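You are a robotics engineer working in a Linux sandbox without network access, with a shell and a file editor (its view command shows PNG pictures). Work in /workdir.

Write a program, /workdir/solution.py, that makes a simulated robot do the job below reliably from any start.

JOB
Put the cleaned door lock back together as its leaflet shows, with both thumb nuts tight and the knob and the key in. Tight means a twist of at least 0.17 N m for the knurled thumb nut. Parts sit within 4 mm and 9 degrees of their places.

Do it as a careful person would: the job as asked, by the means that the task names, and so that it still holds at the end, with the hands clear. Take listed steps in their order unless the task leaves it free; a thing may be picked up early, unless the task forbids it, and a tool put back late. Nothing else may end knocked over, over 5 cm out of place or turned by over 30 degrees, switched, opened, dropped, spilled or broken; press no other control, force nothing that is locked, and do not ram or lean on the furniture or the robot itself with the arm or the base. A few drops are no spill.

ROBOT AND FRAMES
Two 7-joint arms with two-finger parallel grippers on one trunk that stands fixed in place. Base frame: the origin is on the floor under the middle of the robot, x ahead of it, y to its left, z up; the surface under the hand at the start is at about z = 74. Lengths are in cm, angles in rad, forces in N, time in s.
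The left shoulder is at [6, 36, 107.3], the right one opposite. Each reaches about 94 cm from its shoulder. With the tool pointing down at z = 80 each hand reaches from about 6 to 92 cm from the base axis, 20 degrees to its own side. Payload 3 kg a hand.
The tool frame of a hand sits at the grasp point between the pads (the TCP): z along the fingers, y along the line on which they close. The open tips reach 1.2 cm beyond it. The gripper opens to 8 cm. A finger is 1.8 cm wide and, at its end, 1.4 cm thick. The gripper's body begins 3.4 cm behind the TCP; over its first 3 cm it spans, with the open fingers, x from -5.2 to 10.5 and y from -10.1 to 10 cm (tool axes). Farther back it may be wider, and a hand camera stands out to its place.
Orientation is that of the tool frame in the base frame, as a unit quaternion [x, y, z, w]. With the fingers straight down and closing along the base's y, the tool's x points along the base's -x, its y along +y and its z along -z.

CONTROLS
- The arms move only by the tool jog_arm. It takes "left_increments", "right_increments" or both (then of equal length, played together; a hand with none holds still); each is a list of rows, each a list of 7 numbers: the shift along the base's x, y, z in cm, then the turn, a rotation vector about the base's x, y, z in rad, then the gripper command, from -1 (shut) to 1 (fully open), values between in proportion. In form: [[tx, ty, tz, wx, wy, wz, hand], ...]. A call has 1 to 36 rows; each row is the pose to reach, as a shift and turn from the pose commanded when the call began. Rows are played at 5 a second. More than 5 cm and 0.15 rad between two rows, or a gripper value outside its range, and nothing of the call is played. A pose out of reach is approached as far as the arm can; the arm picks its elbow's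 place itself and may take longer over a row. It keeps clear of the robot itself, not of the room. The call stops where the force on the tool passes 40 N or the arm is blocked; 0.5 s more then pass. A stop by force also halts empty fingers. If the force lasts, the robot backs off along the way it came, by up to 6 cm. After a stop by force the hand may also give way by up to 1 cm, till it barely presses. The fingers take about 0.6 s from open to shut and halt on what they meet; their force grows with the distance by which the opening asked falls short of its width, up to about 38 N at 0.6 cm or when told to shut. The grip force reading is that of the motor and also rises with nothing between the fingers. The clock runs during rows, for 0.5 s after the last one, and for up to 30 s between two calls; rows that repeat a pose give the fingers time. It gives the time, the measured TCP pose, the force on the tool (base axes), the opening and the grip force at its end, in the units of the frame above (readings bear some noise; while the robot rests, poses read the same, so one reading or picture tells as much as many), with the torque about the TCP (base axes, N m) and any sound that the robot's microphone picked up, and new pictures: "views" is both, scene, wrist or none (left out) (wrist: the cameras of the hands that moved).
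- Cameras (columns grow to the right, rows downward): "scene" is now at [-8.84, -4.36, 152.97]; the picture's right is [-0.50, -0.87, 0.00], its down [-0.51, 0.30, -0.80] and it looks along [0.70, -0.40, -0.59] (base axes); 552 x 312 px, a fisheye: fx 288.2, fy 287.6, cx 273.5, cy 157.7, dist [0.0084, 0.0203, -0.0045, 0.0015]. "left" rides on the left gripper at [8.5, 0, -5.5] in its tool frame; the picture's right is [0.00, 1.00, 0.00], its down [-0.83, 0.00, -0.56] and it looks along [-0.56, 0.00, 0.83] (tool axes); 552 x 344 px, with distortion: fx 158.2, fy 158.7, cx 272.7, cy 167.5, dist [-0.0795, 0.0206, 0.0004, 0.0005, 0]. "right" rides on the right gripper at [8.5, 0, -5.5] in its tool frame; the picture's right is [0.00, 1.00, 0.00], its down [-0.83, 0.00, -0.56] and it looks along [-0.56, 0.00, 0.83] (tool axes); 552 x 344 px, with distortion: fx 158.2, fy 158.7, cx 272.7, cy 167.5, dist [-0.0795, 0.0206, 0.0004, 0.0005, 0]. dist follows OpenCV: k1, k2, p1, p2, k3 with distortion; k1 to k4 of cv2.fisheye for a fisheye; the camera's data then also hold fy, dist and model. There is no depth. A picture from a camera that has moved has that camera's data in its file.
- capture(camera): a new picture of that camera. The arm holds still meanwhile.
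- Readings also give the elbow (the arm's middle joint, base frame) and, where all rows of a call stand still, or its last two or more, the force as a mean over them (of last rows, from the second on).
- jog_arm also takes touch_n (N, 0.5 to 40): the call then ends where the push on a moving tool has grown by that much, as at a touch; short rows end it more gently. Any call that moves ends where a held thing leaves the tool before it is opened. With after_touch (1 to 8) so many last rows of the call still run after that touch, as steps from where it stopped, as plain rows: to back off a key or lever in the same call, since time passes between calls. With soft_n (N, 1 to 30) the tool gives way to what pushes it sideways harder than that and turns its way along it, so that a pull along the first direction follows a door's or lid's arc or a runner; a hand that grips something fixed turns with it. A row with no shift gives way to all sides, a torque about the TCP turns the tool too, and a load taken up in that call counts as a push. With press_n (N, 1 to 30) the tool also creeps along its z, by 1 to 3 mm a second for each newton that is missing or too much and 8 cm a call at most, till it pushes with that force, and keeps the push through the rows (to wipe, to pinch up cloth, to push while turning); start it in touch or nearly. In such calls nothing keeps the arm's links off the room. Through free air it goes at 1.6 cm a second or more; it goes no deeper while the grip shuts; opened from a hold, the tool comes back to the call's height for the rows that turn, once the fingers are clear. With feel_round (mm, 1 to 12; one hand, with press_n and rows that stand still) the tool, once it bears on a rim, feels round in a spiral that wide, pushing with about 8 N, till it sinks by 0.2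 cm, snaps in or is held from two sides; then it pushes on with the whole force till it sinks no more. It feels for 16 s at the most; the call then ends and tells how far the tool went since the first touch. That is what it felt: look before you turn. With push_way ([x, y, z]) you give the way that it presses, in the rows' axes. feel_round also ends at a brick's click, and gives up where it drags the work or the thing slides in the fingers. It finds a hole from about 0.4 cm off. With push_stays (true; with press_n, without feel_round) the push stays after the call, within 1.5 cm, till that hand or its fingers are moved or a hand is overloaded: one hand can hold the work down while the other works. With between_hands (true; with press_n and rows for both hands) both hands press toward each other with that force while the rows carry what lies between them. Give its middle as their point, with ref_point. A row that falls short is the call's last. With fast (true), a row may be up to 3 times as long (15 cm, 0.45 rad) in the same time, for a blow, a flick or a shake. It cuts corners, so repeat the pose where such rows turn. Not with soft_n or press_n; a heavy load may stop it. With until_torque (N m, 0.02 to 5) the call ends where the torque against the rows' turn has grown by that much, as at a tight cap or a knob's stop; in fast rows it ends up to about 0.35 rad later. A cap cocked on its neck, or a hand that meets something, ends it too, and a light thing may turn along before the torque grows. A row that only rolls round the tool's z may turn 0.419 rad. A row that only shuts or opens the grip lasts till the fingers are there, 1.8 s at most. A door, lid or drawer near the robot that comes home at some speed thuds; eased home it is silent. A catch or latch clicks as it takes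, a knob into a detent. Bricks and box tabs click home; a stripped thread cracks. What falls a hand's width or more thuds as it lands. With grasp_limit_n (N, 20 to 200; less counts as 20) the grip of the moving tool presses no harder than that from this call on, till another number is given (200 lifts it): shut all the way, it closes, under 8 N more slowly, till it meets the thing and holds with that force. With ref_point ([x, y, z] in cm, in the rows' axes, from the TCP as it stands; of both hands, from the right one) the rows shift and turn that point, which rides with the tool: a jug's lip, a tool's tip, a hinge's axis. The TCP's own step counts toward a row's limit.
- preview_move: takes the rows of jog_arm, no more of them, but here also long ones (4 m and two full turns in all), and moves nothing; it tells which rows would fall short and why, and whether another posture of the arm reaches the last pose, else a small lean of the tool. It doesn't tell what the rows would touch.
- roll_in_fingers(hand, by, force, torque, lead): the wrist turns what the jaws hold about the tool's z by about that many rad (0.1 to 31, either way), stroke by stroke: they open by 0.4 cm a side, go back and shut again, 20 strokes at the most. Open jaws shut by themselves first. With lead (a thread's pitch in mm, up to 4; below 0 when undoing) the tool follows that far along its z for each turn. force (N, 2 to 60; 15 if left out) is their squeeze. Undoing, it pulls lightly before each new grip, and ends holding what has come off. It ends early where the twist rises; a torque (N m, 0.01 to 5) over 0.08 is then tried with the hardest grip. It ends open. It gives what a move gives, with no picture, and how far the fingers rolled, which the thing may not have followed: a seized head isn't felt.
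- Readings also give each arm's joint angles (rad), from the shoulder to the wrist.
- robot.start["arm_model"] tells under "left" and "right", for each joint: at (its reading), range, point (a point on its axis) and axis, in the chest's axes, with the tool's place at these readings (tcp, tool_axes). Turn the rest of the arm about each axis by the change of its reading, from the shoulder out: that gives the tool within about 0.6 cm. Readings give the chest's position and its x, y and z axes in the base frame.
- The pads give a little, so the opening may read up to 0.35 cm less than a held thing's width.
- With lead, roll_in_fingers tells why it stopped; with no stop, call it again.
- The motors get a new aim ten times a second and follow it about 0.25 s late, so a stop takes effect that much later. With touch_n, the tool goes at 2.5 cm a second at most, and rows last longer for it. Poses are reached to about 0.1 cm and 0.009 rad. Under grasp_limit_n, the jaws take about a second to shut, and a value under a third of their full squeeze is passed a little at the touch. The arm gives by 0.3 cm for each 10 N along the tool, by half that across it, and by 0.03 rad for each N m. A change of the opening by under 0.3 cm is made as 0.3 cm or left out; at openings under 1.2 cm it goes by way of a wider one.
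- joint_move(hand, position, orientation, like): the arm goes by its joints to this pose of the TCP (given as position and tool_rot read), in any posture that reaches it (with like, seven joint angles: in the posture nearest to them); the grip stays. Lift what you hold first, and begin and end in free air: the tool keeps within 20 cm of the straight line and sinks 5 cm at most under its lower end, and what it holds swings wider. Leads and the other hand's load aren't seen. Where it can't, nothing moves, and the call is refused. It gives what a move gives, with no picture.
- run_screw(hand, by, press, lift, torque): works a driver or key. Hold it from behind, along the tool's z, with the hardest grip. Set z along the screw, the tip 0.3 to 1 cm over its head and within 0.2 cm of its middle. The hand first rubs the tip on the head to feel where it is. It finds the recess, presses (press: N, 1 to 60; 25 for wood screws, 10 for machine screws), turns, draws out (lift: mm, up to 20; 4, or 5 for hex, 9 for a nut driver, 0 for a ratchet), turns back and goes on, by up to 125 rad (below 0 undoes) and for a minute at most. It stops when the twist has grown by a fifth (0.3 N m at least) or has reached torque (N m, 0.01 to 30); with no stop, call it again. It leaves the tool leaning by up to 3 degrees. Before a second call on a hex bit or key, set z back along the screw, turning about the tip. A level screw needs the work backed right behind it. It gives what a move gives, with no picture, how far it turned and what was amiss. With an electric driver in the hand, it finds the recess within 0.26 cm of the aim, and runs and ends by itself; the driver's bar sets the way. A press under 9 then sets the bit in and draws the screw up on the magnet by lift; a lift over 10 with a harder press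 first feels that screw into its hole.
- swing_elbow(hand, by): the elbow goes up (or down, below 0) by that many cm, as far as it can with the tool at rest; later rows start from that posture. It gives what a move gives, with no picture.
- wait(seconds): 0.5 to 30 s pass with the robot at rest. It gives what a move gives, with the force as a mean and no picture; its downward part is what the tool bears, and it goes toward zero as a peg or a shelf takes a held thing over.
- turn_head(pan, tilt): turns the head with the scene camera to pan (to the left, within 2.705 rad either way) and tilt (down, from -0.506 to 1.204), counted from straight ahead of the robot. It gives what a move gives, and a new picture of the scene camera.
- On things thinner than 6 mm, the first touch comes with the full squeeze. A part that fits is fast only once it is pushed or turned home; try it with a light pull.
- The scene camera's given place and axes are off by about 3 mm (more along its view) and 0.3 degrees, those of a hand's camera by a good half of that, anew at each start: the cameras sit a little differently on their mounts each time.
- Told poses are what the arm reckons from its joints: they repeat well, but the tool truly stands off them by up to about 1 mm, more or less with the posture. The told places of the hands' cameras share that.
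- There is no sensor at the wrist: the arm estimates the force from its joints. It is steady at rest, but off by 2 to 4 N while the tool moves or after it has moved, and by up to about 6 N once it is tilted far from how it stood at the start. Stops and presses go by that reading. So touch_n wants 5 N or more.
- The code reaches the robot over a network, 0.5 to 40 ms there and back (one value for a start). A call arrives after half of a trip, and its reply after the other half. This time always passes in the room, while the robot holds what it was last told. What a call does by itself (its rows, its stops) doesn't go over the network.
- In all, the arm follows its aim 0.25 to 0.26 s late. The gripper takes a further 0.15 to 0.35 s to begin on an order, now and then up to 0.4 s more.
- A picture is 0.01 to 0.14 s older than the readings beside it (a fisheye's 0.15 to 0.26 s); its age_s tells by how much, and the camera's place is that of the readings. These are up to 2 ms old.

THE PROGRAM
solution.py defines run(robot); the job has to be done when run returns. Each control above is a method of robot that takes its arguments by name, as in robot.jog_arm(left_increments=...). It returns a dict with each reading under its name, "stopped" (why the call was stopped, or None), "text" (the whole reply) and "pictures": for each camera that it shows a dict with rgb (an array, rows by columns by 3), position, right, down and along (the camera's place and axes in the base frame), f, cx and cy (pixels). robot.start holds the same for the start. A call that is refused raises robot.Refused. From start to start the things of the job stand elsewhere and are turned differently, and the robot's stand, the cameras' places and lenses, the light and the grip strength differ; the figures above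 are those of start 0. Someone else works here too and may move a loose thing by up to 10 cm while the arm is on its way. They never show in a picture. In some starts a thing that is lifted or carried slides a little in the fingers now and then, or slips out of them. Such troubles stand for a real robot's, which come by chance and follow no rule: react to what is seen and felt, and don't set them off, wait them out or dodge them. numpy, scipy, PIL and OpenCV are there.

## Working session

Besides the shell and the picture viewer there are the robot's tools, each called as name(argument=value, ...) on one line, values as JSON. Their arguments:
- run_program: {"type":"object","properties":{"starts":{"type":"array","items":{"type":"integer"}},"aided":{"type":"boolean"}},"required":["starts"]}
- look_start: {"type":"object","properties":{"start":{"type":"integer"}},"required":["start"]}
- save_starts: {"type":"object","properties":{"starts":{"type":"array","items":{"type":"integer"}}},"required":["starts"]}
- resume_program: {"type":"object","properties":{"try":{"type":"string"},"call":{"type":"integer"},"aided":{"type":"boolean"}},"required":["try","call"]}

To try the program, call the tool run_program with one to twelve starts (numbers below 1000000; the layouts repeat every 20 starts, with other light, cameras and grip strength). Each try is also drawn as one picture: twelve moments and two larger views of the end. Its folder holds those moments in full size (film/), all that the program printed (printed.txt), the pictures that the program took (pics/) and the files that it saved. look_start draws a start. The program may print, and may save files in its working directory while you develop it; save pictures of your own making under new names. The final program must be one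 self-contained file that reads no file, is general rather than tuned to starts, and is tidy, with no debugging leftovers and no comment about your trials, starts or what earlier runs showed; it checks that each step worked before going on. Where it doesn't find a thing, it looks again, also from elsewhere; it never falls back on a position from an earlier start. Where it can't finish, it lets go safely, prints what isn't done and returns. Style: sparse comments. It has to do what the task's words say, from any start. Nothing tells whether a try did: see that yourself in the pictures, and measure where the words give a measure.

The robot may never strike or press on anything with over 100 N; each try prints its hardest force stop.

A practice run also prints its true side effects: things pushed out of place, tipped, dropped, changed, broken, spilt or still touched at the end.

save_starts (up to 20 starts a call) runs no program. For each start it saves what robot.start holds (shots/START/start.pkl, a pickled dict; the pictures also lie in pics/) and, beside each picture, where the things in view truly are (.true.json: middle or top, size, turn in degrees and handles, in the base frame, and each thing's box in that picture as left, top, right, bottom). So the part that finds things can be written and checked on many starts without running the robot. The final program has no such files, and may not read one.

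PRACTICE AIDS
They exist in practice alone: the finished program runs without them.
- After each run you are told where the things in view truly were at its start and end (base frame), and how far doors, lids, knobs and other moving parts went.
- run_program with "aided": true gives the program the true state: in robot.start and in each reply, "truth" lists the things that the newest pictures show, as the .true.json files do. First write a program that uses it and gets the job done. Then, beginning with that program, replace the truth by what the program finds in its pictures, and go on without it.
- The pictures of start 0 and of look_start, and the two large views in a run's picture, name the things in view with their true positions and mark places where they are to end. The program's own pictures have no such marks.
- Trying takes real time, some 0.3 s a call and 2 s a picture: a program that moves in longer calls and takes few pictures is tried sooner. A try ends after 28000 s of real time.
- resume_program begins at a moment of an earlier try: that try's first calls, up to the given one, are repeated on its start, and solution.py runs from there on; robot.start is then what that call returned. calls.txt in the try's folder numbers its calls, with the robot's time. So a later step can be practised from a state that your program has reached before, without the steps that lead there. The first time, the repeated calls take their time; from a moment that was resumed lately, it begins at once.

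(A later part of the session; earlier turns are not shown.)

```bash
cd /workdir && cat dev/x_feel.py dev/hooks.py dev/p_debug.py dev/lg.sh dev/build.py; ls runs | tail -40
```

```text
# harness: only some parts, with errors put into the aim
ONLY=('follower','spring','cover','first nut','key','knob'); ERR={'cover':(.2,-.15,1.),'first nut':(.25,.1,0),'key':(-.25,.2,0),'knob':(.2,.25,25),'spring':(0,0,0)}
_target=Fitter.target
def _tg(s,p):
    e=ERR.get(p.name,(0,0,0)); return _target(s,p)@frame((e[0],e[1],0),turn(Z*rad(e[2])))
Fitter.target=_tg
_install=Fitter.install
def _ins(s,p):
    if not s.right.calibrated: s.begin(); s.survey()
    for n in ('latch',)+ONLY: _install(s,s.scene.named(n))
    raise Trouble('test over')
Fitter.install=_ins
def _c(v): return '['+' '.join(('%.2f'%x).replace('-0.00','0').replace('0.00','0').replace('0.','.',int(abs(x)<1)) for x in v)+']'
def _t(t): return _c(t[:3])+'('+' '.join('%.0f'%x for x in np.degrees(t[3:])).replace('-0','0')+')'
_fit=fit
def fit(*a,**k):
    r=_fit(*a,**k); _ST['fits']=_ST['fits'][-40:]+[r]; return r
def _clear(*a): _ST['fits']=[]
_wrap(Worker,'calibrate',lambda s,r,b:f"{s.arm.side} origin {_show(s.arm.origin)} mount {_t(twist_between(HOME,s.arm.mount))}")
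_wrap(Worker,'survey',lambda s,r,b,*a:' '.join(f"{p.name[:3]}:{p.merit:.2f}@{p.centre[0]:.0f},{p.centre[1]:.0f}" for p in s.scene.loose))
_wrap(Scene,'inspect',lambda s,r,b,p,v,a=False:f"v{v[0].index} {p.name} {'ASTRAY ' if a else ''}{r[1]:.2f} {_show(r[0])} {_true(p,apply(r[0],p.shape.centre))}")
_gone=Scene.gone
def _g(s,p,v):
    r=_gone(s,p,v)
    if r: log('GONE',p.name,_true(p))
    return r
Scene.gone=_g
_wrap(Arm,'swing_to',lambda s,r,b,p:f"q3 {b:.1f}->{s.joints[2]:.1f}" if abs(b-s.joints[2])>.7 else None,lambda s,p:s.joints[2])
_wrap(Planner,'next_move',lambda s,r,b,p:f"{r.arm.side} {r.part.name} cost {r.cost:.1f} open {r.opening:.1f} lean {np.degrees(angle((r.pose@r.grip.tool)[:3,2],-Z)):.0f} -> {'lock' if r.goal is None else _show(r.goal)}")
_wrap(Fitter,'grip',lambda s,r,b,m:f"{m.part.name} v{len(_REC)-1} {_ST['fits'][-1][1]:.2f} w {s.arm.width:.2f}/{m.grip.width} F {_ST['grip']} hold {_c((s.in_hand@m.grip.holding)[:3,3])}")
def _inh(s,p,q): return _t(np.r_[apply(p,s.held.shape.centre)-apply(q,s.held.shape.centre),rotvec(p@inv(q))])
def _hf(s): return _ST['fits'][-(11 if s.held.shape is COVER else 7):]
_wrap(Fitter,'lift',lambda s,r,b,p:None)
_wrap(Fitter,'check_hold',lambda s,r,b,over_lock=0:f"v{r.index} {max(f[1] for f in _hf(s)[:-6]):.2f}/{max(f[1] for f in _hf(s)[-6:]):.2f} {_inh(s,s.in_hand,b)}{' SLID' if s.gripped is not b else ''}",lambda s,**k:_clear() or s.gripped)
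_wrap(Fitter,'check_case',lambda s,r,b,v:f"{len(_ST['fits'])}:{_ST['fits'][-1][1]:.2f} {_t(twist_between(b,s.scene.lock))}",lambda s,v:_clear() or s.scene.lock)
_wrap(Fitter,'step',lambda s,r,b,t,st,f=7:f"{'touch' if r else 'down'} {(s.arm.pose-t)[2,3]:.2f} F {_c(s.arm.force)}" if st<.2 else None)
def _yaw(p): return np.degrees(np.arctan2(*-p[1::-1,0]))
_wrap(Fitter,'insert',lambda s,r,b,p,i:f"{p.name} short {(s.arm.pose@s.in_hand-(s.scene.place(p) if i else p.stand))[2,3]:.2f} camera yaw {_yaw(s.arm.pose)+180:.0f}")
_wrap(Fitter,'tighten',lambda s,r,b:f"{r} z {s.arm.pose[2,3]-b:.2f}",lambda s:s.arm.pose[2,3])
_mv=Arm.move
def _m(s,*a,**k):
    r=_mv(s,*a,**k); _ST.setdefault('tq',[]).append((s.torque[2],s.force[2],s.pose[2,3])); return r
Arm.move=_m
_wrap(Fitter,'bear_down',lambda s,r,b:f"{r} z {_ST['tq'][2][2]:.2f} F {np.mean([t[1] for t in _ST['tq'][4:18]]):.0f} mean {np.mean([t[0] for t in _ST['tq'][8:18]]):.2f} {_c([t[0] for t in _ST['tq'][4:18]])}",lambda s:_ST.update(tq=[]))
for _n in ('feel_in','turn_in','rock'): _wrap(Fitter,_n,lambda s,r,b,*a:f"{r} {_t(twist_between(b,s.arm.pose))} F {_c(s.arm.force)}",lambda s,*a:s.arm.pose)
def _off(s,o,pose): P=s.place(o); pose=o.nearest(pose,P); return _t(np.r_[apply(pose,o.shape.centre)-apply(P,o.shape.centre),rotvec(pose@inv(P))])
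def _seat(s,r,b,p,v):
    f=_ST['fits']; m=f"{p.name[:3]} {'ok' if r[2] else 'BAD'} {f[0][1]:.2f}/{max(f[1][1],f[2][1]):.2f}{_off(s,p,r[0])}"
    _ST.setdefault('seat',[]).append(m)
_wrap(Scene,'seating',_seat,_clear)
_wrap(Scene,'track_lock',lambda s,r,b,*a:_ST.update(ls=r))
def _caseyaw():
    c=[t for t in _ST['truth'].get('last',[]) if 'case' in t['name'] and 'size' in t]
    if not c: return ''
    F=_ST['F']; return f"case te {_c((apply(inv(F.right.origin),c[0]['centre'])-F.scene.lock[:3,3])[:2])} {c[0]['yaw']+90:.0f}"
_wrap(Fitter,'verify',lambda s,r,b,p:f"v{len(_REC)-3} {_ST['seat'][-1]} {_true(p)} lock {_ST['ls']:.2f} {_t(twist_between(HOME,s.scene.lock))} {_caseyaw()}\n      others "+' '.join(_ST['seat'][:-1]),lambda s,p:_ST.update(seat=[]))
_wrap(Fitter,'recover',lambda s,r,b:'')
# dev wrapper: logs steps, keeps all views
import pickle,time,traceback,sys
np.set_printoptions(precision=2,suppress=True,linewidth=200)
_LOG=open('log.txt','w'); _REC=[]; _T0=time.time(); _ST={'real':{},'fits':[],'n':0,'tag':'','truth':{},'t':0,'F':None}
def log(*a): print(f"[{_ST['n']} {_ST['t']:.0f}s]",*a,file=_LOG,flush=True)
def _show(pose): return f"{pose[:3,3]} yaw {np.degrees(np.arctan2(pose[1,0],pose[0,0])):.1f} tilt {np.degrees(angle(pose[:3,2],Z)):.1f}"
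def _tw(t): return f"{t[:3]} {np.degrees(t[3:]).round(1)}"
_NAMES={'brass latch bolt':'latch','brass follower':'follower','coil spring':'spring','blued dead bolt':'dead bolt','brass lever':'brass lever','copper lever':'copper lever','black lock cover':'cover','brass door knob':'knob','old door key':'key','knurled thumb nut':'nut'}
def _true(part,near=None):
    F=_ST['F']; c=[t for t in _ST['truth'].get('last',[]) if _NAMES.get(t['name'],'?') in part.name and 'size' in t]
    if not c: return 'no truth'
    near=part.centre if near is None else near
    t=min(c,key=lambda t:np.linalg.norm(apply(inv(F.right.origin),t['centre'])-near))
    return f"true-est {apply(inv(F.right.origin),t['centre'])-near} yaw {(t.get('yaw',0)+270)%360-180:.0f} tilt {t.get('tilt',0)}"
class _Robot:
    def __init__(s,r): s._r=r; s.start=r.start; s.Refused=r.Refused
    def __getattr__(s,k):
        f=getattr(s._r,k)
        def call(**kw):
            _ST['n']+=1; t0=time.time(); o=f(**kw); _ST['real'][k]=_ST['real'].get(k,0)+time.time()-t0; _ST['t']=o.get('time_s',_ST['t'])
            _ST['grip']=o.get('right_grasp_force',_ST.get('grip'))
            if o.get('truth'): _ST['truth']['last']=o['truth']
            if o.get('stopped') and not ('changed by as much' in o['stopped'] and _ST['tag'].endswith('/step')) or k=='roll_in_fingers' or 'out of reach' in o['text'] or 'sound' in o['text'].lower() or 'feel_round' in kw: log('   !',k,' '.join(l for l in o['text'].split('\n') if not l.startswith(('left_','right_','time_s','chest','head','right joints','left joints'))).split('; the commanded pose')[0].replace('the force on the tool changed by as much as was asked','TOUCH')[:420])
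            return o
        return call
def _safe(f,*a,**k):
    try: return f(*a,**k)
    except Trouble: raise
    except Exception as e: log('HOOK',repr(e)); return None
def _wrap(cls,name,after=None,before=None):
    f=getattr(cls,name)
    def g(s,*a,**k):
        old=_ST['tag']; _ST['tag']=old+'/'+name; b=_safe(before,s,*a,**k) if before else None; t=time.process_time()
        try: r=f(s,*a,**k)
        except Trouble as e: log(name,'TROUBLE',e); raise
        finally: _ST['tag']=old
        m=_safe(after,s,r,b,*a,**k)
        if m is not None: log(name,m,f'({time.process_time()-t:.0f}s)' if time.process_time()-t>6 else '')
        return r
    setattr(cls,name,g)
_look=Arm.look
def _l(s):
    v=_look(s); F=_ST['F']
    _REC.append(dict(n=_ST['n'],tag=_ST['tag'],side=s.side,pose=s.told,w=s.width,origin=s.origin,mount=s.mount,joints=s.joints,truth=_ST['truth'].get('last'),
        pic=dict(rgb=cv2.imencode('.png',v.rgb)[1],dist=v.lens,f=v.focal[0],fy=v.focal[1],cx=v.middle[0],cy=v.middle[1],position=v.told[:3,3],right=v.told[:3,0],down=v.told[:3,1],along=v.told[:3,2]),
        parts=[(p.pose,p.fitted) for p in F.scene.parts],lock=F.scene.lock,gripped=F.gripped,held=F.held and F.held.name,in_hand=F.in_hand))
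    v.index=len(_REC)-1; return v
Arm.look=_l
_init=Worker.__init__
def _i(s,r): _init(s,r); _ST['F']=s
Worker.__init__=_i
HOOKS
_run=run
def run(robot):
    try: _run(_Robot(robot))
    except Exception: log(traceback.format_exc()); print(traceback.format_exc()[-600:])
    log('END real %.0f cpu %.0f'%(time.time()-_T0,time.process_time()),{k:round(v) for k,v in _ST['real'].items()}); pickle.dump(dict(views=_REC,around=np.packbits(_ST['F'].scene.around)),open('rec.pkl','wb'))
#!/bin/bash
# usage: lg.sh run [from-regex] [to-regex] [exclude-regex]
f=$(ls -d /workdir/runs/*$1* | tail -1)/log.txt
sed -n "/${2:-.}/,/${3:-END}/p" $f | grep -v -E "${4:-^$}" | sed -E 's/jog_arm stopped in row ([0-9]+) \(right hand\): TOUCH/T\1/; s/ [0-9]+s\]/]/; s/ +/ /g; s/true-est/te/; s/-0\.0 /0 /g; s/the right arm was stopped on its way/WAY/' | cut -c1-${W:-200}
# usage: build.py [debug] [extra dev files appended]
import sys,glob
src=''.join(open(f).read() for f in sorted(glob.glob('/workdir/src/*.py')))
for f in sys.argv[1:]:
    src+='\n\n'+(open('/workdir/dev/p_debug.py').read().replace('HOOKS',open('/workdir/dev/hooks.py').read()) if f=='debug' else open(f).read())
open('/workdir/solution.py','w').write(src); compile(src,'s','exec'); print(src.count('\n'),'lines')
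008_start27
008_start28
008_start29
008_start30
009_start31
009_start32
009_start33
009_start34
009_start36
009_start37
009_start38
009_start39
010_start20
011_start22
012_start22
013_start22
013_start29
013_start32
014_start41
014_start45
014_start48
014_start51
014_start53
014_start57
015_start41
015_start45
015_start48
015_start51
015_start53
015_start57
016_start57
017_start57
018_start57
019_start57
020_start57
021_start57
022_start0
023_start60
023_start62
023_start69
```

```bash
cd /workdir && W=260 bash dev/lg.sh 023_start69 'first nut cost' END | head -60
```

```text
[255] next_move right first nut cost 0.1 open 4.2 lean 4 -> lock 
[261] grip first nut v78 0.57 w 2.31/2.38 F 33.9 hold [-.06 0 0] 
[263] check_hold v79 0.33/0.38 [-.04 0 0](0 0 0) 
[266] check_hold v80 0.33/0.39 [0 0 0](0 0 0) 
[266] check_case 1:0.58 [-.01 .01 0](0 0 0) 
[268] check_hold v81 0.38/0.48 [.01 0 0](0 0 0) 
[268] check_case 1:0.59 [0 0 0](0 0 0) 
[273] step touch 0.13 F [.90 .90 .70] 
[273] insert first nut short 0.50 camera yaw 241 
[274] ! roll_in_fingers fingers rolled: 16.93 strokes: 6
[275] ! roll_in_fingers fingers rolled: 15.708 strokes: 6
[276] ! roll_in_fingers fingers rolled: 1.937 strokes: 3 stopped: the twist at the wrist rose to the torque asked for
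[280] ! T11
[298] bear_down False z 4.95 F 20 mean -0.00 [.01 -.07 -.02 -.03 -.13 -.09 .06 -.05 0 .05 .05 .06 .10 -.08] 
[299] ! roll_in_fingers fingers rolled: 0.035 strokes: 2 stopped: the twist at the wrist rose to the torque asked for
[303] ! T11
[321] bear_down False z 4.94 F 21 mean -0.03 [.09 .07 .12 .07 -.01 -.06 0 -.07 .07 .09 -.10 -.09 -.08 -.03] 
[322] ! roll_in_fingers fingers rolled: 0.0 strokes: 0 stopped: the grip shut on nothing
[322] tighten False z -0.67 
[331] verify v82 fir BAD 0.11/0.14[-.04 -.11 0](0 0 -4) te [ 2.3 -0.93 0.18] yaw 123 tilt 0 lock 0.26 [.24 .07 0](0 0 1) case te [2.81 -.80] 4
 others 
[333] swing_to q3 1.2->0.1 
[352] survey dea:1.13@-13,-18 bra:1.28@15,-6 cop:1.36@15,-12 fir:1.06@2,-9 sec:0.58@-22,21 key:0.86@23,3 kno:0.95@18,9 (26s)
[358] inspect v94 first nut 1.05 [ 2.37 -8.54 -0.06] yaw -29.5 tilt 5.0 te [ 0.09 -0.03 0.03] yaw 78 tilt 0 
[358] next_move right first nut cost 0.2 open 4.2 lean 5 -> lock 
[364] grip first nut v97 0.55 w 2.31/2.38 F 33.8 hold [.04 0 .01] 
[366] check_hold v98 0.36/0.42 [0 .01 0](0 0 0) 
[369] check_hold v99 0.37/0.46 [-.04 0 0](0 0 0) 
[369] check_case 1:0.61 [-.03 .02 0](0 0 0) 
[371] check_hold v100 0.44/0.61 [-.07 0 0](0 0 0) 
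[371] check_case 1:0.59 [.03 .03 0](0 0 0) 
[376] step down 0.84 F [-2.20 -3.20 20.10] 
[377] ! jog_arm the right tool went since the first touch: [0.63, 0.08, -0.01]
[377] feel_in False [-.06 .63 -.02](0 0 0) F [-1.50 5.10 8.20] 
[379] check_hold v101 0.32/0.52 [-.02 0 0](0 0 0) 
[379] check_case 1:0.64 [-.06 .03 0](0 0 0) 
[384] step down 0.82 F [4.50 -2.10 25.40] 
[385] ! jog_arm the right tool went since the first touch: [0.57, 0.17, 0.0]
[385] feel_in False [-.18 .58 0](0 0 0) F [-.50 3.70 7.70] 
[387] check_hold v102 0.31/0.52 [-.03 0 0](0 0 0) 
[387] check_case 1:0.65 [-.03 -.05 0](0 0 0) 
[392] step down 0.82 F [7.90 -3.60 23.90] 
[393] ! jog_arm the right tool went since the first touch: [0.61, 0.18, 0.0]
[393] feel_in False [-.18 .56 0](0 0 0) F [-.80 4.40 8.10] 
[395] check_hold v103 0.35/0.50 [0 0 0](0 0 0) 
[395] check_case 1:0.56 [-.03 -.05 0](0 0 0) 
[400] step touch 0.84 F [1.10 2.90 1.80] 
[401] ! jog_arm the right tool went since the first touch: [-0.04, -0.63, 0.01]
[401] feel_in False [.65 0 -.01](0 0 0) F [2.90 -.70 8.60] 
[402] insert TROUBLE the first nut doesn't go in
[408] step touch -0.17 F [2.70 1.80 1.30] 
[412] recover 
[424] inspect v104 first nut 1.01 [-12.22 -2.21 -0. ] yaw -133.3 tilt 0.0 te [ 0.08 -0.06 -0.03] yaw -31 tilt 0 
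[424] next_move right first nut cost 0.0 open 4.2 lean 0 -> lock 
[431] grip first nut v107 0.69 w 2.27/2.38 F 34.1 hold [.08 0 .02] 
[433] check_hold v108 0.40/0.46 [0 -.01 0](0 0 0) 
[437] check_hold v109 0.39/0.42 [.01 .01 0](0 0 0) 
[437] check_case 1:0.57 [-.03 -.01 0](0 0 0) 
[439] check_hold v110 0.47/0.50 [.02 .01 0](0 0 0) 
[439] check_case 1:0.59 [-.04 .02 0](0 0 0) 
```

```bash
cd /workdir && W=260 bash dev/lg.sh 023_start60 'cover cost' END | head -70
```

```text
[311] next_move right cover cost 0.0 open 4.6 lean 0 -> lock 
[317] grip cover v82 0.59 w 2.70/2.78 F 35.5 hold [-.01 0 -.04] 
[319] check_hold v83 0.42/0.51 [.09 .01 .01](0 0 0) 
[322] check_hold v84 0.40/0.45 [-.06 .03 .03](-1 0 0) 
[322] check_case 1:0.37 [0 .08 0](0 0 0) 
[324] check_hold v85 0.39/0.44 [-.05 .02 .04](-1 0 -1) 
[324] check_case 1:0.46 [0 .02 0](0 0 0) 
[329] step touch 1.02 F [-.60 -.50 -3.80] 
[330] ! jog_arm the right tool went since the first touch: [-0.02, 0.17, -0.63] stopped in row 2 (right hand): it sank and bears again, or is held from two sides
[330] feel_in True [-.17 -.03 -.66](0 -2 -1) F [.60 -.80 -3.10] 
[331] step down 0.36 F [-1.00 -2.20 4.70] 
[332] ! jog_arm stops so far: 1, the hardest at 40 N stopped in row 4 (right hand): the force on the tool passed its limit at 40 N (the readings are from after the stop)
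[332] rock None [-.04 .12 -.17](0 1 1) F [.30 -2.50 -2.20] 
[332] insert cover short 0.03 camera yaw 134 
[341] verify v86 cov ok 0.50/0.50[-.01 .07 0](0 0 0) te [-0.23 -0.12 0.1 ] yaw -1 tilt 0 lock 0.54 [.25 .44 0](0 0 -1) case te [-.24 -.05] -1
 others lat ok 0.54/0.56[-.02 -.02 0](0 0 -1) fol ok 0.64/0.76[-.01 -.01 0](0 0 3) spr BAD 0.40/0.56[.02 -.14 .67](-2 -2 1) 
[349] inspect v89 first nut 1.04 [ 25.28 -11.7 -0. ] yaw 74.0 tilt 0.0 te [-0.23 0.08 0.03] yaw -15 tilt 0 
[349] next_move right first nut cost 0.7 open 4.2 lean 17 -> [ 6. -14. 0.03] yaw 90.0 tilt 0.0 
[354] grip TROUBLE the first nut isn't where it was
[356] recover 
[363] inspect v93 first nut 0.08 [ 25.8 -11.44 0.41] yaw 143.9 tilt 35.8 te [-2.14 7.25 -0.26] yaw -12 tilt 0 
[383] survey dea:0.99@-18,-16 bra:1.22@15,-6 cop:1.21@15,-12 fir:1.06@24,-4 sec:0.98@1,-8 key:0.78@23,3 kno:0.91@19,10 (18s)
[392] inspect v105 first nut 0.98 [24. -3.99 -0. ] yaw -14.6 tilt 0.0 te [-0.07 0.07 0.03] yaw -12 tilt 0 
[392] next_move right first nut cost 1.9 open 2.9 lean 2 -> [ 6. -14. 0.03] yaw 120.0 tilt 0.0 
[398] grip first nut v108 0.73 w 2.28/2.38 F 35.2 hold [-.02 0 -.03] 
[400] check_hold v109 0.33/0.34 [.03 .01 0](0 0 0) 
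[405] step down 0.02 F [.10 -.90 .10] 
[414] inspect v110 first nut 0.98 [ 6.06 -14.03 -0.05] yaw -157.7 tilt 6.4 te [-0.05 0.1 0.08] yaw 122 tilt 0 
[414] next_move right first nut cost 0.0 open 4.2 lean 1 -> [ 6. -14. 0.03] yaw -30.0 tilt 0.0 
[423] grip first nut v113 0.47 w 2.32/2.38 F 35.1 hold [.02 0 0] 
[425] check_hold v114 0.15/0.24 [.01 0 0](0 0 0) 
[427] ! jog_arm stops so far: 1, the hardest at 40 N stopped in row 4 (right hand): the held thing left the tool
[431] recover 
[438] inspect v115 first nut 0.97 [ 6.45 -13.82 -0. ] yaw 11.8 tilt 0.0 te [-0.29 -0.06 0.03] yaw 122 tilt 0 
[438] next_move right first nut cost 0.0 open 4.2 lean 0 -> lock 
[444] grip first nut v118 0.60 w 2.32/2.38 F 35.1 hold [-.05 0 .03] 
[446] check_hold v119 0.44/0.52 [-.08 -.01 0](0 0 0) 
[449] check_hold v120 0.45/0.54 [0 0 0](0 0 0) 
[449] check_case 1:0.63 [.05 .03 0](0 0 0) 
[451] check_hold v121 0.41/0.62 [-.05 -.01 0](0 0 0) 
[451] check_case 1:0.60 [.01 .02 0](0 0 0) 
[453] step down 0.19 F [-1.10 -1.60 4.60] 
[453] insert first nut short 0.56 camera yaw 254 
[454] ! roll_in_fingers stops so far: 1, the hardest at 40 N fingers rolled: 4.538 strokes: 2 stopped: the grip shut on nothing
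[454] tighten False z -0.13 
[463] verify v122 fir BAD 0.07/0.09[-.05 .01 0](0 0 -1) te [-1.81 -4.26 0.24] yaw 9 tilt 90 lock 0.49 [.31 .35 0](0 0 -1) case te [-.30 .05] -1
 others 
[469] inspect v125 first nut 0.49 [-5.96 1.28 0.6 ] yaw 162.3 tilt 19.8 te [-0.6 -4.4 2.47] yaw 9 tilt 90 
[475] inspect v125 first nut 0.39 [-6.91 3. 0.27] yaw 97.1 tilt 10.8 te [ 0.45 -5.81 2.77] yaw 9 tilt 90 
[475] inspect v125 first nut ASTRAY 0.80 [-6.11 -3.65 3.48] yaw -170.1 tilt 91.3 te [-0.25 0.09 0.22] yaw 9 tilt 90 
[481] inspect v131 first nut 0.44 [-6.13 -3.73 3.6 ] yaw -170.1 tilt 96.0 te [-0.21 0.17 0.14] yaw 9 tilt 90 
[487] inspect v131 first nut 0.38 [-6.27 -3.54 3.52] yaw -173.7 tilt 88.7 te [-0.14 -0.03 0.14] yaw 9 tilt 90 
[487] inspect v131 first nut ASTRAY 0.65 [-6.24 -3.59 3.44] yaw -174.0 tilt 89.4 te [-0.16 0.02 0.23] yaw 9 tilt 90 
[505] survey dea:1.08@-18,-16 bra:1.27@15,-6 cop:1.36@15,-12 fir:1.03@1,-8 sec:0.46@-24,18 key:0.80@23,3 kno:0.89@19,10 (18s)
[511] inspect v146 first nut 1.00 [-0.41 -1.6 0.34] yaw -127.7 tilt 0.0 te [-6.07 -1.32 2.69] yaw 9 tilt 90 
[511] next_move TROUBLE there is no room to take the first nut
[511] recover 
[517] inspect v149 first nut 0.97 [ 0.05 -1.72 0.2 ] yaw -127.0 tilt 13.1 te [ 0.67 -6.45 -0.16] yaw 21 tilt 0 
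[517] next_move TROUBLE there is no room to take the first nut
[517] recover 
[523] inspect v152 first nut 0.46 [-1.55 -1.82 0.85] yaw -109.1 tilt 0.0 te [-4.93 -1.1 2.18] yaw 9 tilt 90 
[531] inspect v152 first nut 0.75 [-0.48 -1.8 -0.07] yaw -127.3 tilt 9.6 te [ 1.23 -6.5 0.11] yaw 21 tilt 0 
[531] inspect v152 first nut ASTRAY 1.00 [ 0.81 -8.23 -0. ] yaw -101.1 tilt 0.0 te [-0.16 -0.07 0.03] yaw 21 tilt 0 
[539] inspect v158 first nut 1.08 [ 0.89 -8.23 -0. ] yaw -104.0 tilt 0.0 te [-0.25 -0.07 0.03] yaw 21 tilt 0 
[539] next_move right first nut cost 0.0 open 4.2 lean 0 -> lock 
[546] grip first nut v161 0.54 w 2.28/2.38 F 35.3 hold [.01 0 .02] 
[548] check_hold v162 0.60/0.62 [-.02 -.01 0](0 0 0) 
[551] check_hold v163 0.40/0.44 [.04 .01 0](0 0 0) 
[551] check_case 1:0.40 [.09 -.03 0](0 0 0) 
[553] check_hold v164 0.25/0.42 [.05 .01 0](0 0 0) 
```

```bash
cd /workdir && cat dev/x_nut.py; for r in 016 017 018 019 020 021; do echo == $r; cut -c1-260 runs/${r}_start57/printed.txt | head -40; done
```

```text
import numpy as np
def run(robot):
    def truth():
        T=[t for t in robot.capture(camera='right')['truth'] if 'size' in t]
        n=min((t for t in T if 'nut' in t['name']),key=lambda t:-t['centre'][2])
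        c=[t for t in T if t['name'][-5:] in('cover',)][0]
        return (n['yaw']-c['yaw'])%360,c['yaw'],c['centre'][:2]
    r=robot.roll_in_fingers(hand='right',by=30,torque=.12,lead=1.0); print(r['stopped'],truth(),r['right_position'])
    g=r['right_width']/4-1
    def jog(rows,**k):
        r=robot.jog_arm(right_increments=rows,**k)
        if r['stopped'] and 'as much' not in r['stopped'] or 'sound' in r['text'] or 'reach' in r['text']: print(r['stopped'],[l[:100] for l in r['text'].split('\n') if 'sound' in l or 'reach' in l])
        return r
    def spin(a,per,g,**k):
        n=int(np.ceil(abs(a)/per)); return jog([[0,0,0,0,0,-a*(i+1)/n,g] for i in range(n)],**k)
    def hold(g,n=5,z=0,**k): return jog([[0,0,z,0,0,0,g]]*n,**k)
    f=lambda v:' '.join('%d'%round(100*x) for x in v)+' | mean %.3f'%(np.mean(v))
    hold(g,3,1.6)
    for op,d in ((1.5,.4),(1.5,.6),(1.5,.8),(1.0,.8)):
        o=op/4-1; spin(-2.7,.4,o); base=[spin(.15,.15,o)['right_ft_torque'][2] for _ in range(8)]
        r=jog([[0,0,-.1*i,0,0,0,o] for i in range(1,14)],touch_n=6); z0=r['right_position'][2]; f0=r['right_contact_force'][2]
        r=jog([[0,0,-d*i/4,0,0,0,o] for i in range(1,5)]); rs=[spin(.15,.15,o) for _ in range(10)]
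        print(op,d,'z',z0,rs[-1]['right_position'][2],'F',f0,r['right_contact_force'],rs[-1]['right_contact_force'],'base',f(base),'on',f([r['right_ft_torque'][2] for r in rs]))
        jog([[0,0,.4*i,0,0,0,o] for i in range(1,6)]); r=jog([[0,0,0,0,0,0,g]]*3); print('   ',truth())
        r=jog([[0,0,80.4-r['right_position'][2],0,0,0,o]]*2)
    hold(g); spin(-1.5,.4,g); jog([[0,0,-.4*i,0,0,0,g] for i in range(1,5)])
    for lim in (28,200):
        hold(-1,grasp_limit_n=lim); hold(-1,2,-.3); rs=[spin(-.07,.07,-1) for _ in range(8)]; print('undo',lim,f([r['right_ft_torque'][2] for r in rs]),truth()); hold(g); hold(g,2,.3); spin(.56,.4,g)
== 016
('nut', -84.0, [48.6, -1.7, 78.0], [('cover', -88.0, [48.1, -6.8])])
0.12 right_ft_torque: [-0.02, 0.0, 0.02] fingers rolled: 2.164 strokes: 4 stopped: the twist at the wrist rose to the torque asked for ('nut', 105.0, [48.6, -1.7, 77.9], [('cover', -88.0, [48.1, -6.8])])
0.15 right_ft_torque: [-0.09, 0.13, 0.05] fingers rolled: 0.035 strokes: 2 stopped: the twist at the wrist rose to the torque asked for ('nut', 103.0, [48.6, -1.8, 77.9], [('cover', -88.0, [48.1, -6.8])])
0.18 right_ft_torque: [-0.02, 0.35, 0.01] fingers rolled: 0.035 strokes: 2 stopped: the twist at the wrist rose to the torque asked for ('nut', 100.0, [48.6, -1.8, 77.9], [('cover', -88.0, [48.1, -6.8])])
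0.21 right_ft_torque: [0.15, 0.18, 0.02] fingers rolled: 1.065 strokes: 4 stopped: the twist at the wrist rose to the torque asked for ('nut', 98.0, [48.6, -1.8, 77.9], [('cover', -88.0, [48.1, -6.8])])
0.25 right_ft_torque: [-0.14, 0.17, 0.0] fingers rolled: 3.002 strokes: 2 ('nut', 97.0, [48.7, -1.8, 77.9], [('cover', -89.0, [48.1, -6.8])])
0.3 right_ft_torque: [-0.04, 0.2, -0.04] fingers rolled: 3.002 strokes: 4 ('nut', 97.0, [48.6, -1.9, 77.9], [('cover', -89.0, [48.1, -6.9])])
0.35 right_ft_torque: [0.0, 0.24, -0.1] fingers rolled: 3.002 strokes: 3 ('nut', 96.0, [48.7, -1.9, 77.9], [('cover', -89.0, [48.1, -7.0])])
== 017
the twist at the wrist rose to the torque asked for (101.0, [-88.0])
open -18 -17 -4 6 5 13 9 10 6 -12 -10 -3 -3 -2 0 -4 -2 0 -8 8 | mean -0.013 sd 0.085
wait 9 9 9 9 9 8 | mean 0.088 sd 0.004
2.27 41.3 [0.16, 0.26, 0.12] (101.0, [-88.0])
shut 17 18 38 20 23 25 31 6 13 9 | mean 0.200 sd 0.093 (92.0, [-90.0])
shut 14 18 17 18 20 16 10 17 2 28 | mean 0.160 sd 0.064 (76.0, [-104.0])
shut 23 -2 5 2 10 17 28 8 10 11 | mean 0.112 sd 0.087 (59.0, [-119.0])
shut 13 18 5 26 33 19 25 18 19 22 | mean 0.198 sd 0.072 (43.0, [-134.0])
wait 9 13 13 12 12 8 13 18 | mean 0.122 sd 0.028
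[0.0, 0.23, 0.06]
open 11 6 9 -6 -5 -9 -4 5 -10 -10 -9 -13 | mean -0.029 sd 0.080 (42.0, [-134.0])
== 018
the twist at the wrist rose to the torque asked for (189.0, -88.0, [48.1, -6.8])
LIMIT 21 2.32 20.0 [0.7, 0.1, -1.7]
[-1.3, -1.8, 5.0]
1 7 -15 16 25 | mean 0.068 (189.0, -88.0, [48.1, -6.8]) dz -0.13 Fz 6.6
13 15 6 11 8 | mean 0.106 (189.0, -88.0, [48.1, -6.8]) dz -0.15 Fz 4.6
-2 6 3 18 21 | mean 0.092 (189.0, -88.0, [48.1, -6.8]) dz -0.12 Fz 4.8
18 3 3 -5 2 | mean 0.042 (188.0, -88.0, [48.1, -6.8]) dz -0.14 Fz 3.6
LIMIT 28 2.3 26.5 [0.9, 3.9, 0.0]
[-1.7, -0.3, 7.4]
29 17 21 10 4 | mean 0.162 (188.0, -88.0, [48.0, -6.8]) dz -0.12 Fz 6.5
3 -6 25 33 39 | mean 0.188 (185.0, -88.0, [48.0, -6.8]) dz -0.19 Fz 4.4
29 8 2 9 11 | mean 0.118 (184.0, -88.0, [48.0, -6.8]) dz -0.19 Fz 4.4
7 15 2 11 16 | mean 0.102 (185.0, -89.0, [48.0, -6.8]) dz -0.19 Fz 4.3
LIMIT 200 2.27 41.0 [0.0, 0.3, -0.2]
[-2.4, -2.4, 9.0]
4 12 25 34 33 | mean 0.216 (182.0, -89.0, [48.0, -6.8]) dz -0.05 Fz 6.0
45 35 23 31 28 | mean 0.324 (178.0, -89.0, [48.0, -6.8]) dz -0.12 Fz 5.6
24 9 8 11 7 | mean 0.118 (177.0, -89.0, [48.0, -6.8]) dz -0.19 Fz 5.1
11 21 45 33 36 | mean 0.292 (176.0, -92.0, [47.7, -6.8]) dz -0.21 Fz 3.9
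== 019
the twist at the wrist rose to the torque asked for (193.0, -88.0, [48.1, -6.8]) 1.075
slow 19.7 (187.0, -88.0, [48.1, -6.8])
 loose (210.0, -88.0, [48.1, -6.8])
mid 19.8 (187.0, -88.0, [48.1, -6.8])
 loose (210.0, -88.0, [48.1, -6.8])
fast 20.3 (186.0, -89.0, [48.1, -6.8])
 loose (211.0, -89.0, [48.1, -6.8])
fast press 19.4 (187.0, -89.0, [48.1, -6.8])
 loose (211.0, -89.0, [48.1, -6.8])
[2.32, 2.32, 2.27, 2.27, 2.3, 2.32, 2.35, 2.32, 2.32, 2.3, 2.27, 2.3]
stopped in row 10 (right hand): the force on the tool changed by as much as was asked; the commanded pose now lies on the row's line, as far along as the tool got []
[-6.7, -6.0, 28.7] -0.010000000000005116
top 0.1 [0.7, -11.6, 30.4] [-0.19, 0.66, 0.2] (173.0, -89.0, [48.1, -6.6])
== 020
the twist at the wrist rose to the torque asked for (193.0, -88.0, [48.1, -6.8]) [48.61, -1.7, 78.78]
1.5 12 z 79.82 79.84 F [2.5, -3.9, 13.4] base 7 1 -1 0 12 1 0 -1 | mean 0.024 on -2 4 5 1 -2 -5 -3 10 | mean 0.010
    (185.0, -88.0, [48.1, -6.8])
1.5 18 z 79.85 79.83 F [0.3, -5.9, 19.7] base 9 3 -6 -4 -1 -8 -5 11 | mean -0.001 on 8 4 16 -7 9 2 0 3 | mean 0.044
    (180.0, -88.0, [48.1, -6.7])
1.5 24 z 79.84 79.84 F [0.1, -5.6, 24.2] base -1 -5 12 -2 -8 1 4 -2 | mean -0.001 on 15 10 22 22 18 1 15 11 | mean 0.142
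    (175.0, -89.0, [48.1, -6.6])
1.5 30 z 79.85 79.83 F [-4.5, -5.9, 30.6] base -1 -4 5 -8 1 -3 3 5 | mean -0.002 on 8 36 24 22 26 9 14 22 | mean 0.201
    (170.0, -89.0, [48.2, -6.5])
stopped in row 2 (right hand): the force on the tool passed its limit at 44 N (the readings are from after the stop); the commanded pose is now the measured one []
1.95 30 z 79.82 79.81 F [4.8, -4.5, 26.9] base 1 15 8 -4 2 -10 7 10 | mean 0.036 on 11 14 7 20 -2 -2 3 -5 | mean 0.058
    (170.0, -89.0, [48.3, -6.4])
== 021
the twist at the wrist rose to the torque asked for (193.0, -88.0, [48.1, -6.8]) [48.61, -1.7, 78.78]
1.5 0.4 z 79.85 79.81 F 0.0 [-0.3, -2.7, 9.1] [2.8, -3.2, 9.6] base 10 11 0 8 12 5 -4 5 | mean 0.059 on -1 -8 -2 -7 -3 7 4 -15 -1 0 | mean -0.026
    (192.0, -88.0, [48.1, -6.8])
1.5 0.6 z 79.84 79.85 F 1.1 [-3.8, -3.4, 14.9] [3.3, -4.6, 13.1] base 0 -5 -8 -19 -1 -6 5 -17 | mean -0.064 on 8 18 6 19 8 -1 6 4 13 -7 | mean 0.074
    (182.0, -88.0, [48.0, -6.7])
1.5 0.8 z 79.85 79.82 F 0.5 [-4.1, -5.9, 18.7] [1.3, -3.6, 16.2] base -7 3 -12 -5 -13 0 8 -7 | mean -0.041 on 16 11 16 17 23 -5 -9 -4 -11 10 | mean 0.064
    (176.0, -88.0, [48.1, -6.7])
1.0 0.8 z 79.84 79.86 F -0.2 [-5.0, -3.9, 18.1] [3.8, -5.5, 16.7] base -3 -6 -3 -8 -3 -3 -9 7 | mean -0.035 on -3 5 15 4 0 16 10 10 31 25 | mean 0.113
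    (173.0, -88.0, [48.0, -6.5])
undo 28 -7 1 -2 -22 -19 -16 -9 -13 | mean -0.109 (174.0, -89.0, [48.1, -6.6])
undo 200 -13 -11 -18 -36 -43 -32 -32 -13 | mean -0.247 (187.0, -89.0, [48.1, -6.7])
```

```bash
cd /workdir && grep -h -E "insert (first|second) nut|roll_in|tighten|grip (first|second)" runs/015_start*/log.txt runs/014_start*/log.txt runs/013_start*/log.txt | sed -E 's/ +/ /g; s/the twist at the wrist rose to the torque asked for/TQ/; s/roll_in_fingers//' | cut -c1-150 | head -110
```

```text
[416 730s] grip first nut v119 0.65 w 2.26/2.38 F 35.6 hold [.03 0 .01] 
[443 796s] grip first nut v124 0.63 w 2.26/2.38 F 35.9 hold [-.06 0 0] 
[454 815s] insert first nut short 0.56 camera yaw 180 
[455 876s] !  fingers rolled: 15.882 strokes: 6
[456 937s] !  fingers rolled: 15.708 strokes: 6
[457 962s] !  fingers rolled: 2.356 strokes: 3 stopped: TQ
[486 1018s] !  fingers rolled: 0.925 strokes: 3 stopped: TQ
[500 1034s] tighten True z -0.35 
[521 1069s] grip second nut v134 0.60 w 2.31/2.38 F 36.1 hold [.01 0 .05] 
[533 1085s] insert second nut short 0.60 camera yaw 211 
[534 1147s] !  fingers rolled: 16.581 strokes: 6
[535 1210s] !  fingers rolled: 15.708 strokes: 6
[536 1234s] !  fingers rolled: 1.937 strokes: 3 stopped: TQ
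[556 1258s] tighten True z -0.43 
[652 1402s] END real 2787 cpu 149 {'jog_arm': 1477, 'joint_move': 7, 'capture': 117, '': 947}
[455 838s] grip first nut v128 0.58 w 2.31/2.38 F 28.1 hold [-.01 0 0] 
[465 852s] insert first nut short 0.57 camera yaw 270 
[466 914s] !  fingers rolled: 17.453 strokes: 7
[467 958s] !  fingers rolled: 7.697 strokes: 5 stopped: TQ
[481 975s] tighten True z -0.27 
[505 1015s] grip second nut v138 0.65 w 2.30/2.38 F 28.0 hold [.05 0 .01] 
[515 1030s] insert second nut short 0.63 camera yaw 179 
[516 1092s] !  fingers rolled: 16.057 strokes: 6
[517 1116s] !  fingers rolled: 2.356 strokes: 3 stopped: TQ
[540 1143s] tighten True z -0.30 
[733 1453s] END real 2442 cpu 204 {'jog_arm': 1496, 'joint_move': 14, 'capture': 125, '': 523}
[354 614s] grip first nut v97 0.61 w 2.30/2.38 F 44.8 hold [0 0 0] 
[364 625s] insert first nut short 0.77 camera yaw 316 
[365 690s] !  stops so far: 1, the hardest at 40 N fingers rolled: 18.326 strokes: 7
[366 754s] !  stops so far: 1, the hardest at 40 N fingers rolled: 15.708 strokes: 6
[367 788s] !  stops so far: 1, the hardest at 40 N fingers rolled: 3.037 strokes: 4 stopped: TQ
[392 816s] tighten True z -0.42 
[417 857s] grip second nut v107 0.40 w 2.24/2.38 F 44.7 hold [0 0 -.01] 
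[438 893s] grip second nut v112 0.61 w 2.27/2.38 F 44.8 hold [0 0 -.01] 
[450 906s] insert second nut short 0.58 camera yaw 181 
[451 967s] !  stops so far: 1, the hardest at 40 N fingers rolled: 16.057 strokes: 6
[452 1028s] !  stops so far: 1, the hardest at 40 N fingers rolled: 15.708 strokes: 6
[453 1053s] !  stops so far: 1, the hardest at 40 N fingers rolled: 2.356 strokes: 3 stopped: TQ
[484 1088s] tighten True z -0.36 
[1266 2050s] END real 3920 cpu 173 {'jog_arm': 2596, 'joint_move': 5, 'capture': 153, '': 925}
[675 1093s] grip first nut v157 0.55 w 2.30/2.38 F 31.0 hold [.01 0 -.01] 
[686 1106s] insert first nut short 0.57 camera yaw 256 
[687 1168s] !  stops so far: 4 fingers rolled: 17.279 strokes: 7
[688 1230s] !  stops so far: 4 fingers rolled: 15.708 strokes: 6
[689 1254s] !  stops so far: 4 fingers rolled: 1.868 strokes: 3 stopped: TQ
[713 1282s] tighten True z -0.24 
[760 1362s] END real 2483 cpu 214 {'jog_arm': 1586, 'joint_move': 38, 'capture': 123, '': 433}
[395 706s] grip first nut v116 0.59 w 2.24/2.38 F 40.5 hold [-.06 0 -.06] 
[407 720s] insert first nut short 0.60 camera yaw 182 
[408 781s] !  fingers rolled: 15.882 strokes: 6
[409 843s] !  fingers rolled: 15.708 strokes: 6
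[410 868s] !  fingers rolled: 2.356 strokes: 3 stopped: TQ
[439 901s] tighten True z -0.47 
[473 971s] grip second nut v129 0.43 w 2.24/2.38 F 41.0 hold [-.09 0 -.02] 
[497 1019s] grip second nut v134 0.65 w 2.27/2.38 F 41.0 hold [-.01 0 0] 
[529 1088s] grip second nut v140 0.54 w 2.30/2.38 F 40.8 hold [-.08 0 .03] 
[540 1106s] insert second nut short 0.57 camera yaw 182 
[541 1168s] !  fingers rolled: 16.057 strokes: 6
[542 1231s] !  fingers rolled: 15.708 strokes: 6
[543 1257s] !  fingers rolled: 2.478 strokes: 3 stopped: TQ
[564 1282s] tighten True z -0.46 
[1001 1885s] END real 3686 cpu 186 {'jog_arm': 2342, 'joint_move': 10, 'capture': 164, '': 905}
[643 1053s] grip first nut w 2.32/2.38 F 22.1 hold [.01 0 -.03] 
[655 1067s] insert first nut short 0.68 
[656 1130s] !  fingers rolled: 19.548 strokes: 7
[657 1200s] !  fingers rolled: 15.83 strokes: 7
[658 1219s] !  fingers rolled: 0.017 strokes: 2 stopped: TQ
[683 1256s] grip second nut w 2.32/2.38 F 22.2 hold [.04 0 -.04] 
[696 1276s] insert second nut short 0.75 
[697 1336s] !  fingers rolled: 17.453 strokes: 7
[698 1411s] !  fingers rolled: 17.104 strokes: 8 stopped: TQ
[372 647s] grip first nut w 2.30/2.38 F 23.9 hold [-.02 0 -.01] 
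[412 746s] grip first nut w 2.34/2.38 F 24.2 hold [-.06 0 -.01] 
[423 762s] insert first nut short 0.63 
[424 828s] !  fingers rolled: 21.118 strokes: 7
[425 890s] !  fingers rolled: 15.708 strokes: 6
[426 924s] !  fingers rolled: 1.623 strokes: 4 stopped: TQ
[450 959s] grip second nut w 2.27/2.38 F 24.4 hold [-.02 0 .04] 
[471 994s] grip second nut w 2.30/2.38 F 23.7 hold [-.02 0 .06] 
[483 1009s] insert second nut short 0.59 
[484 1069s] !  fingers rolled: 16.057 strokes: 6
[485 1129s] !  fingers rolled: 15.708 strokes: 6
[486 1200s] !  fingers rolled: 6.266 strokes: 9
[487 1237s] !  fingers rolled: 3.752 strokes: 4 stopped: TQ
```

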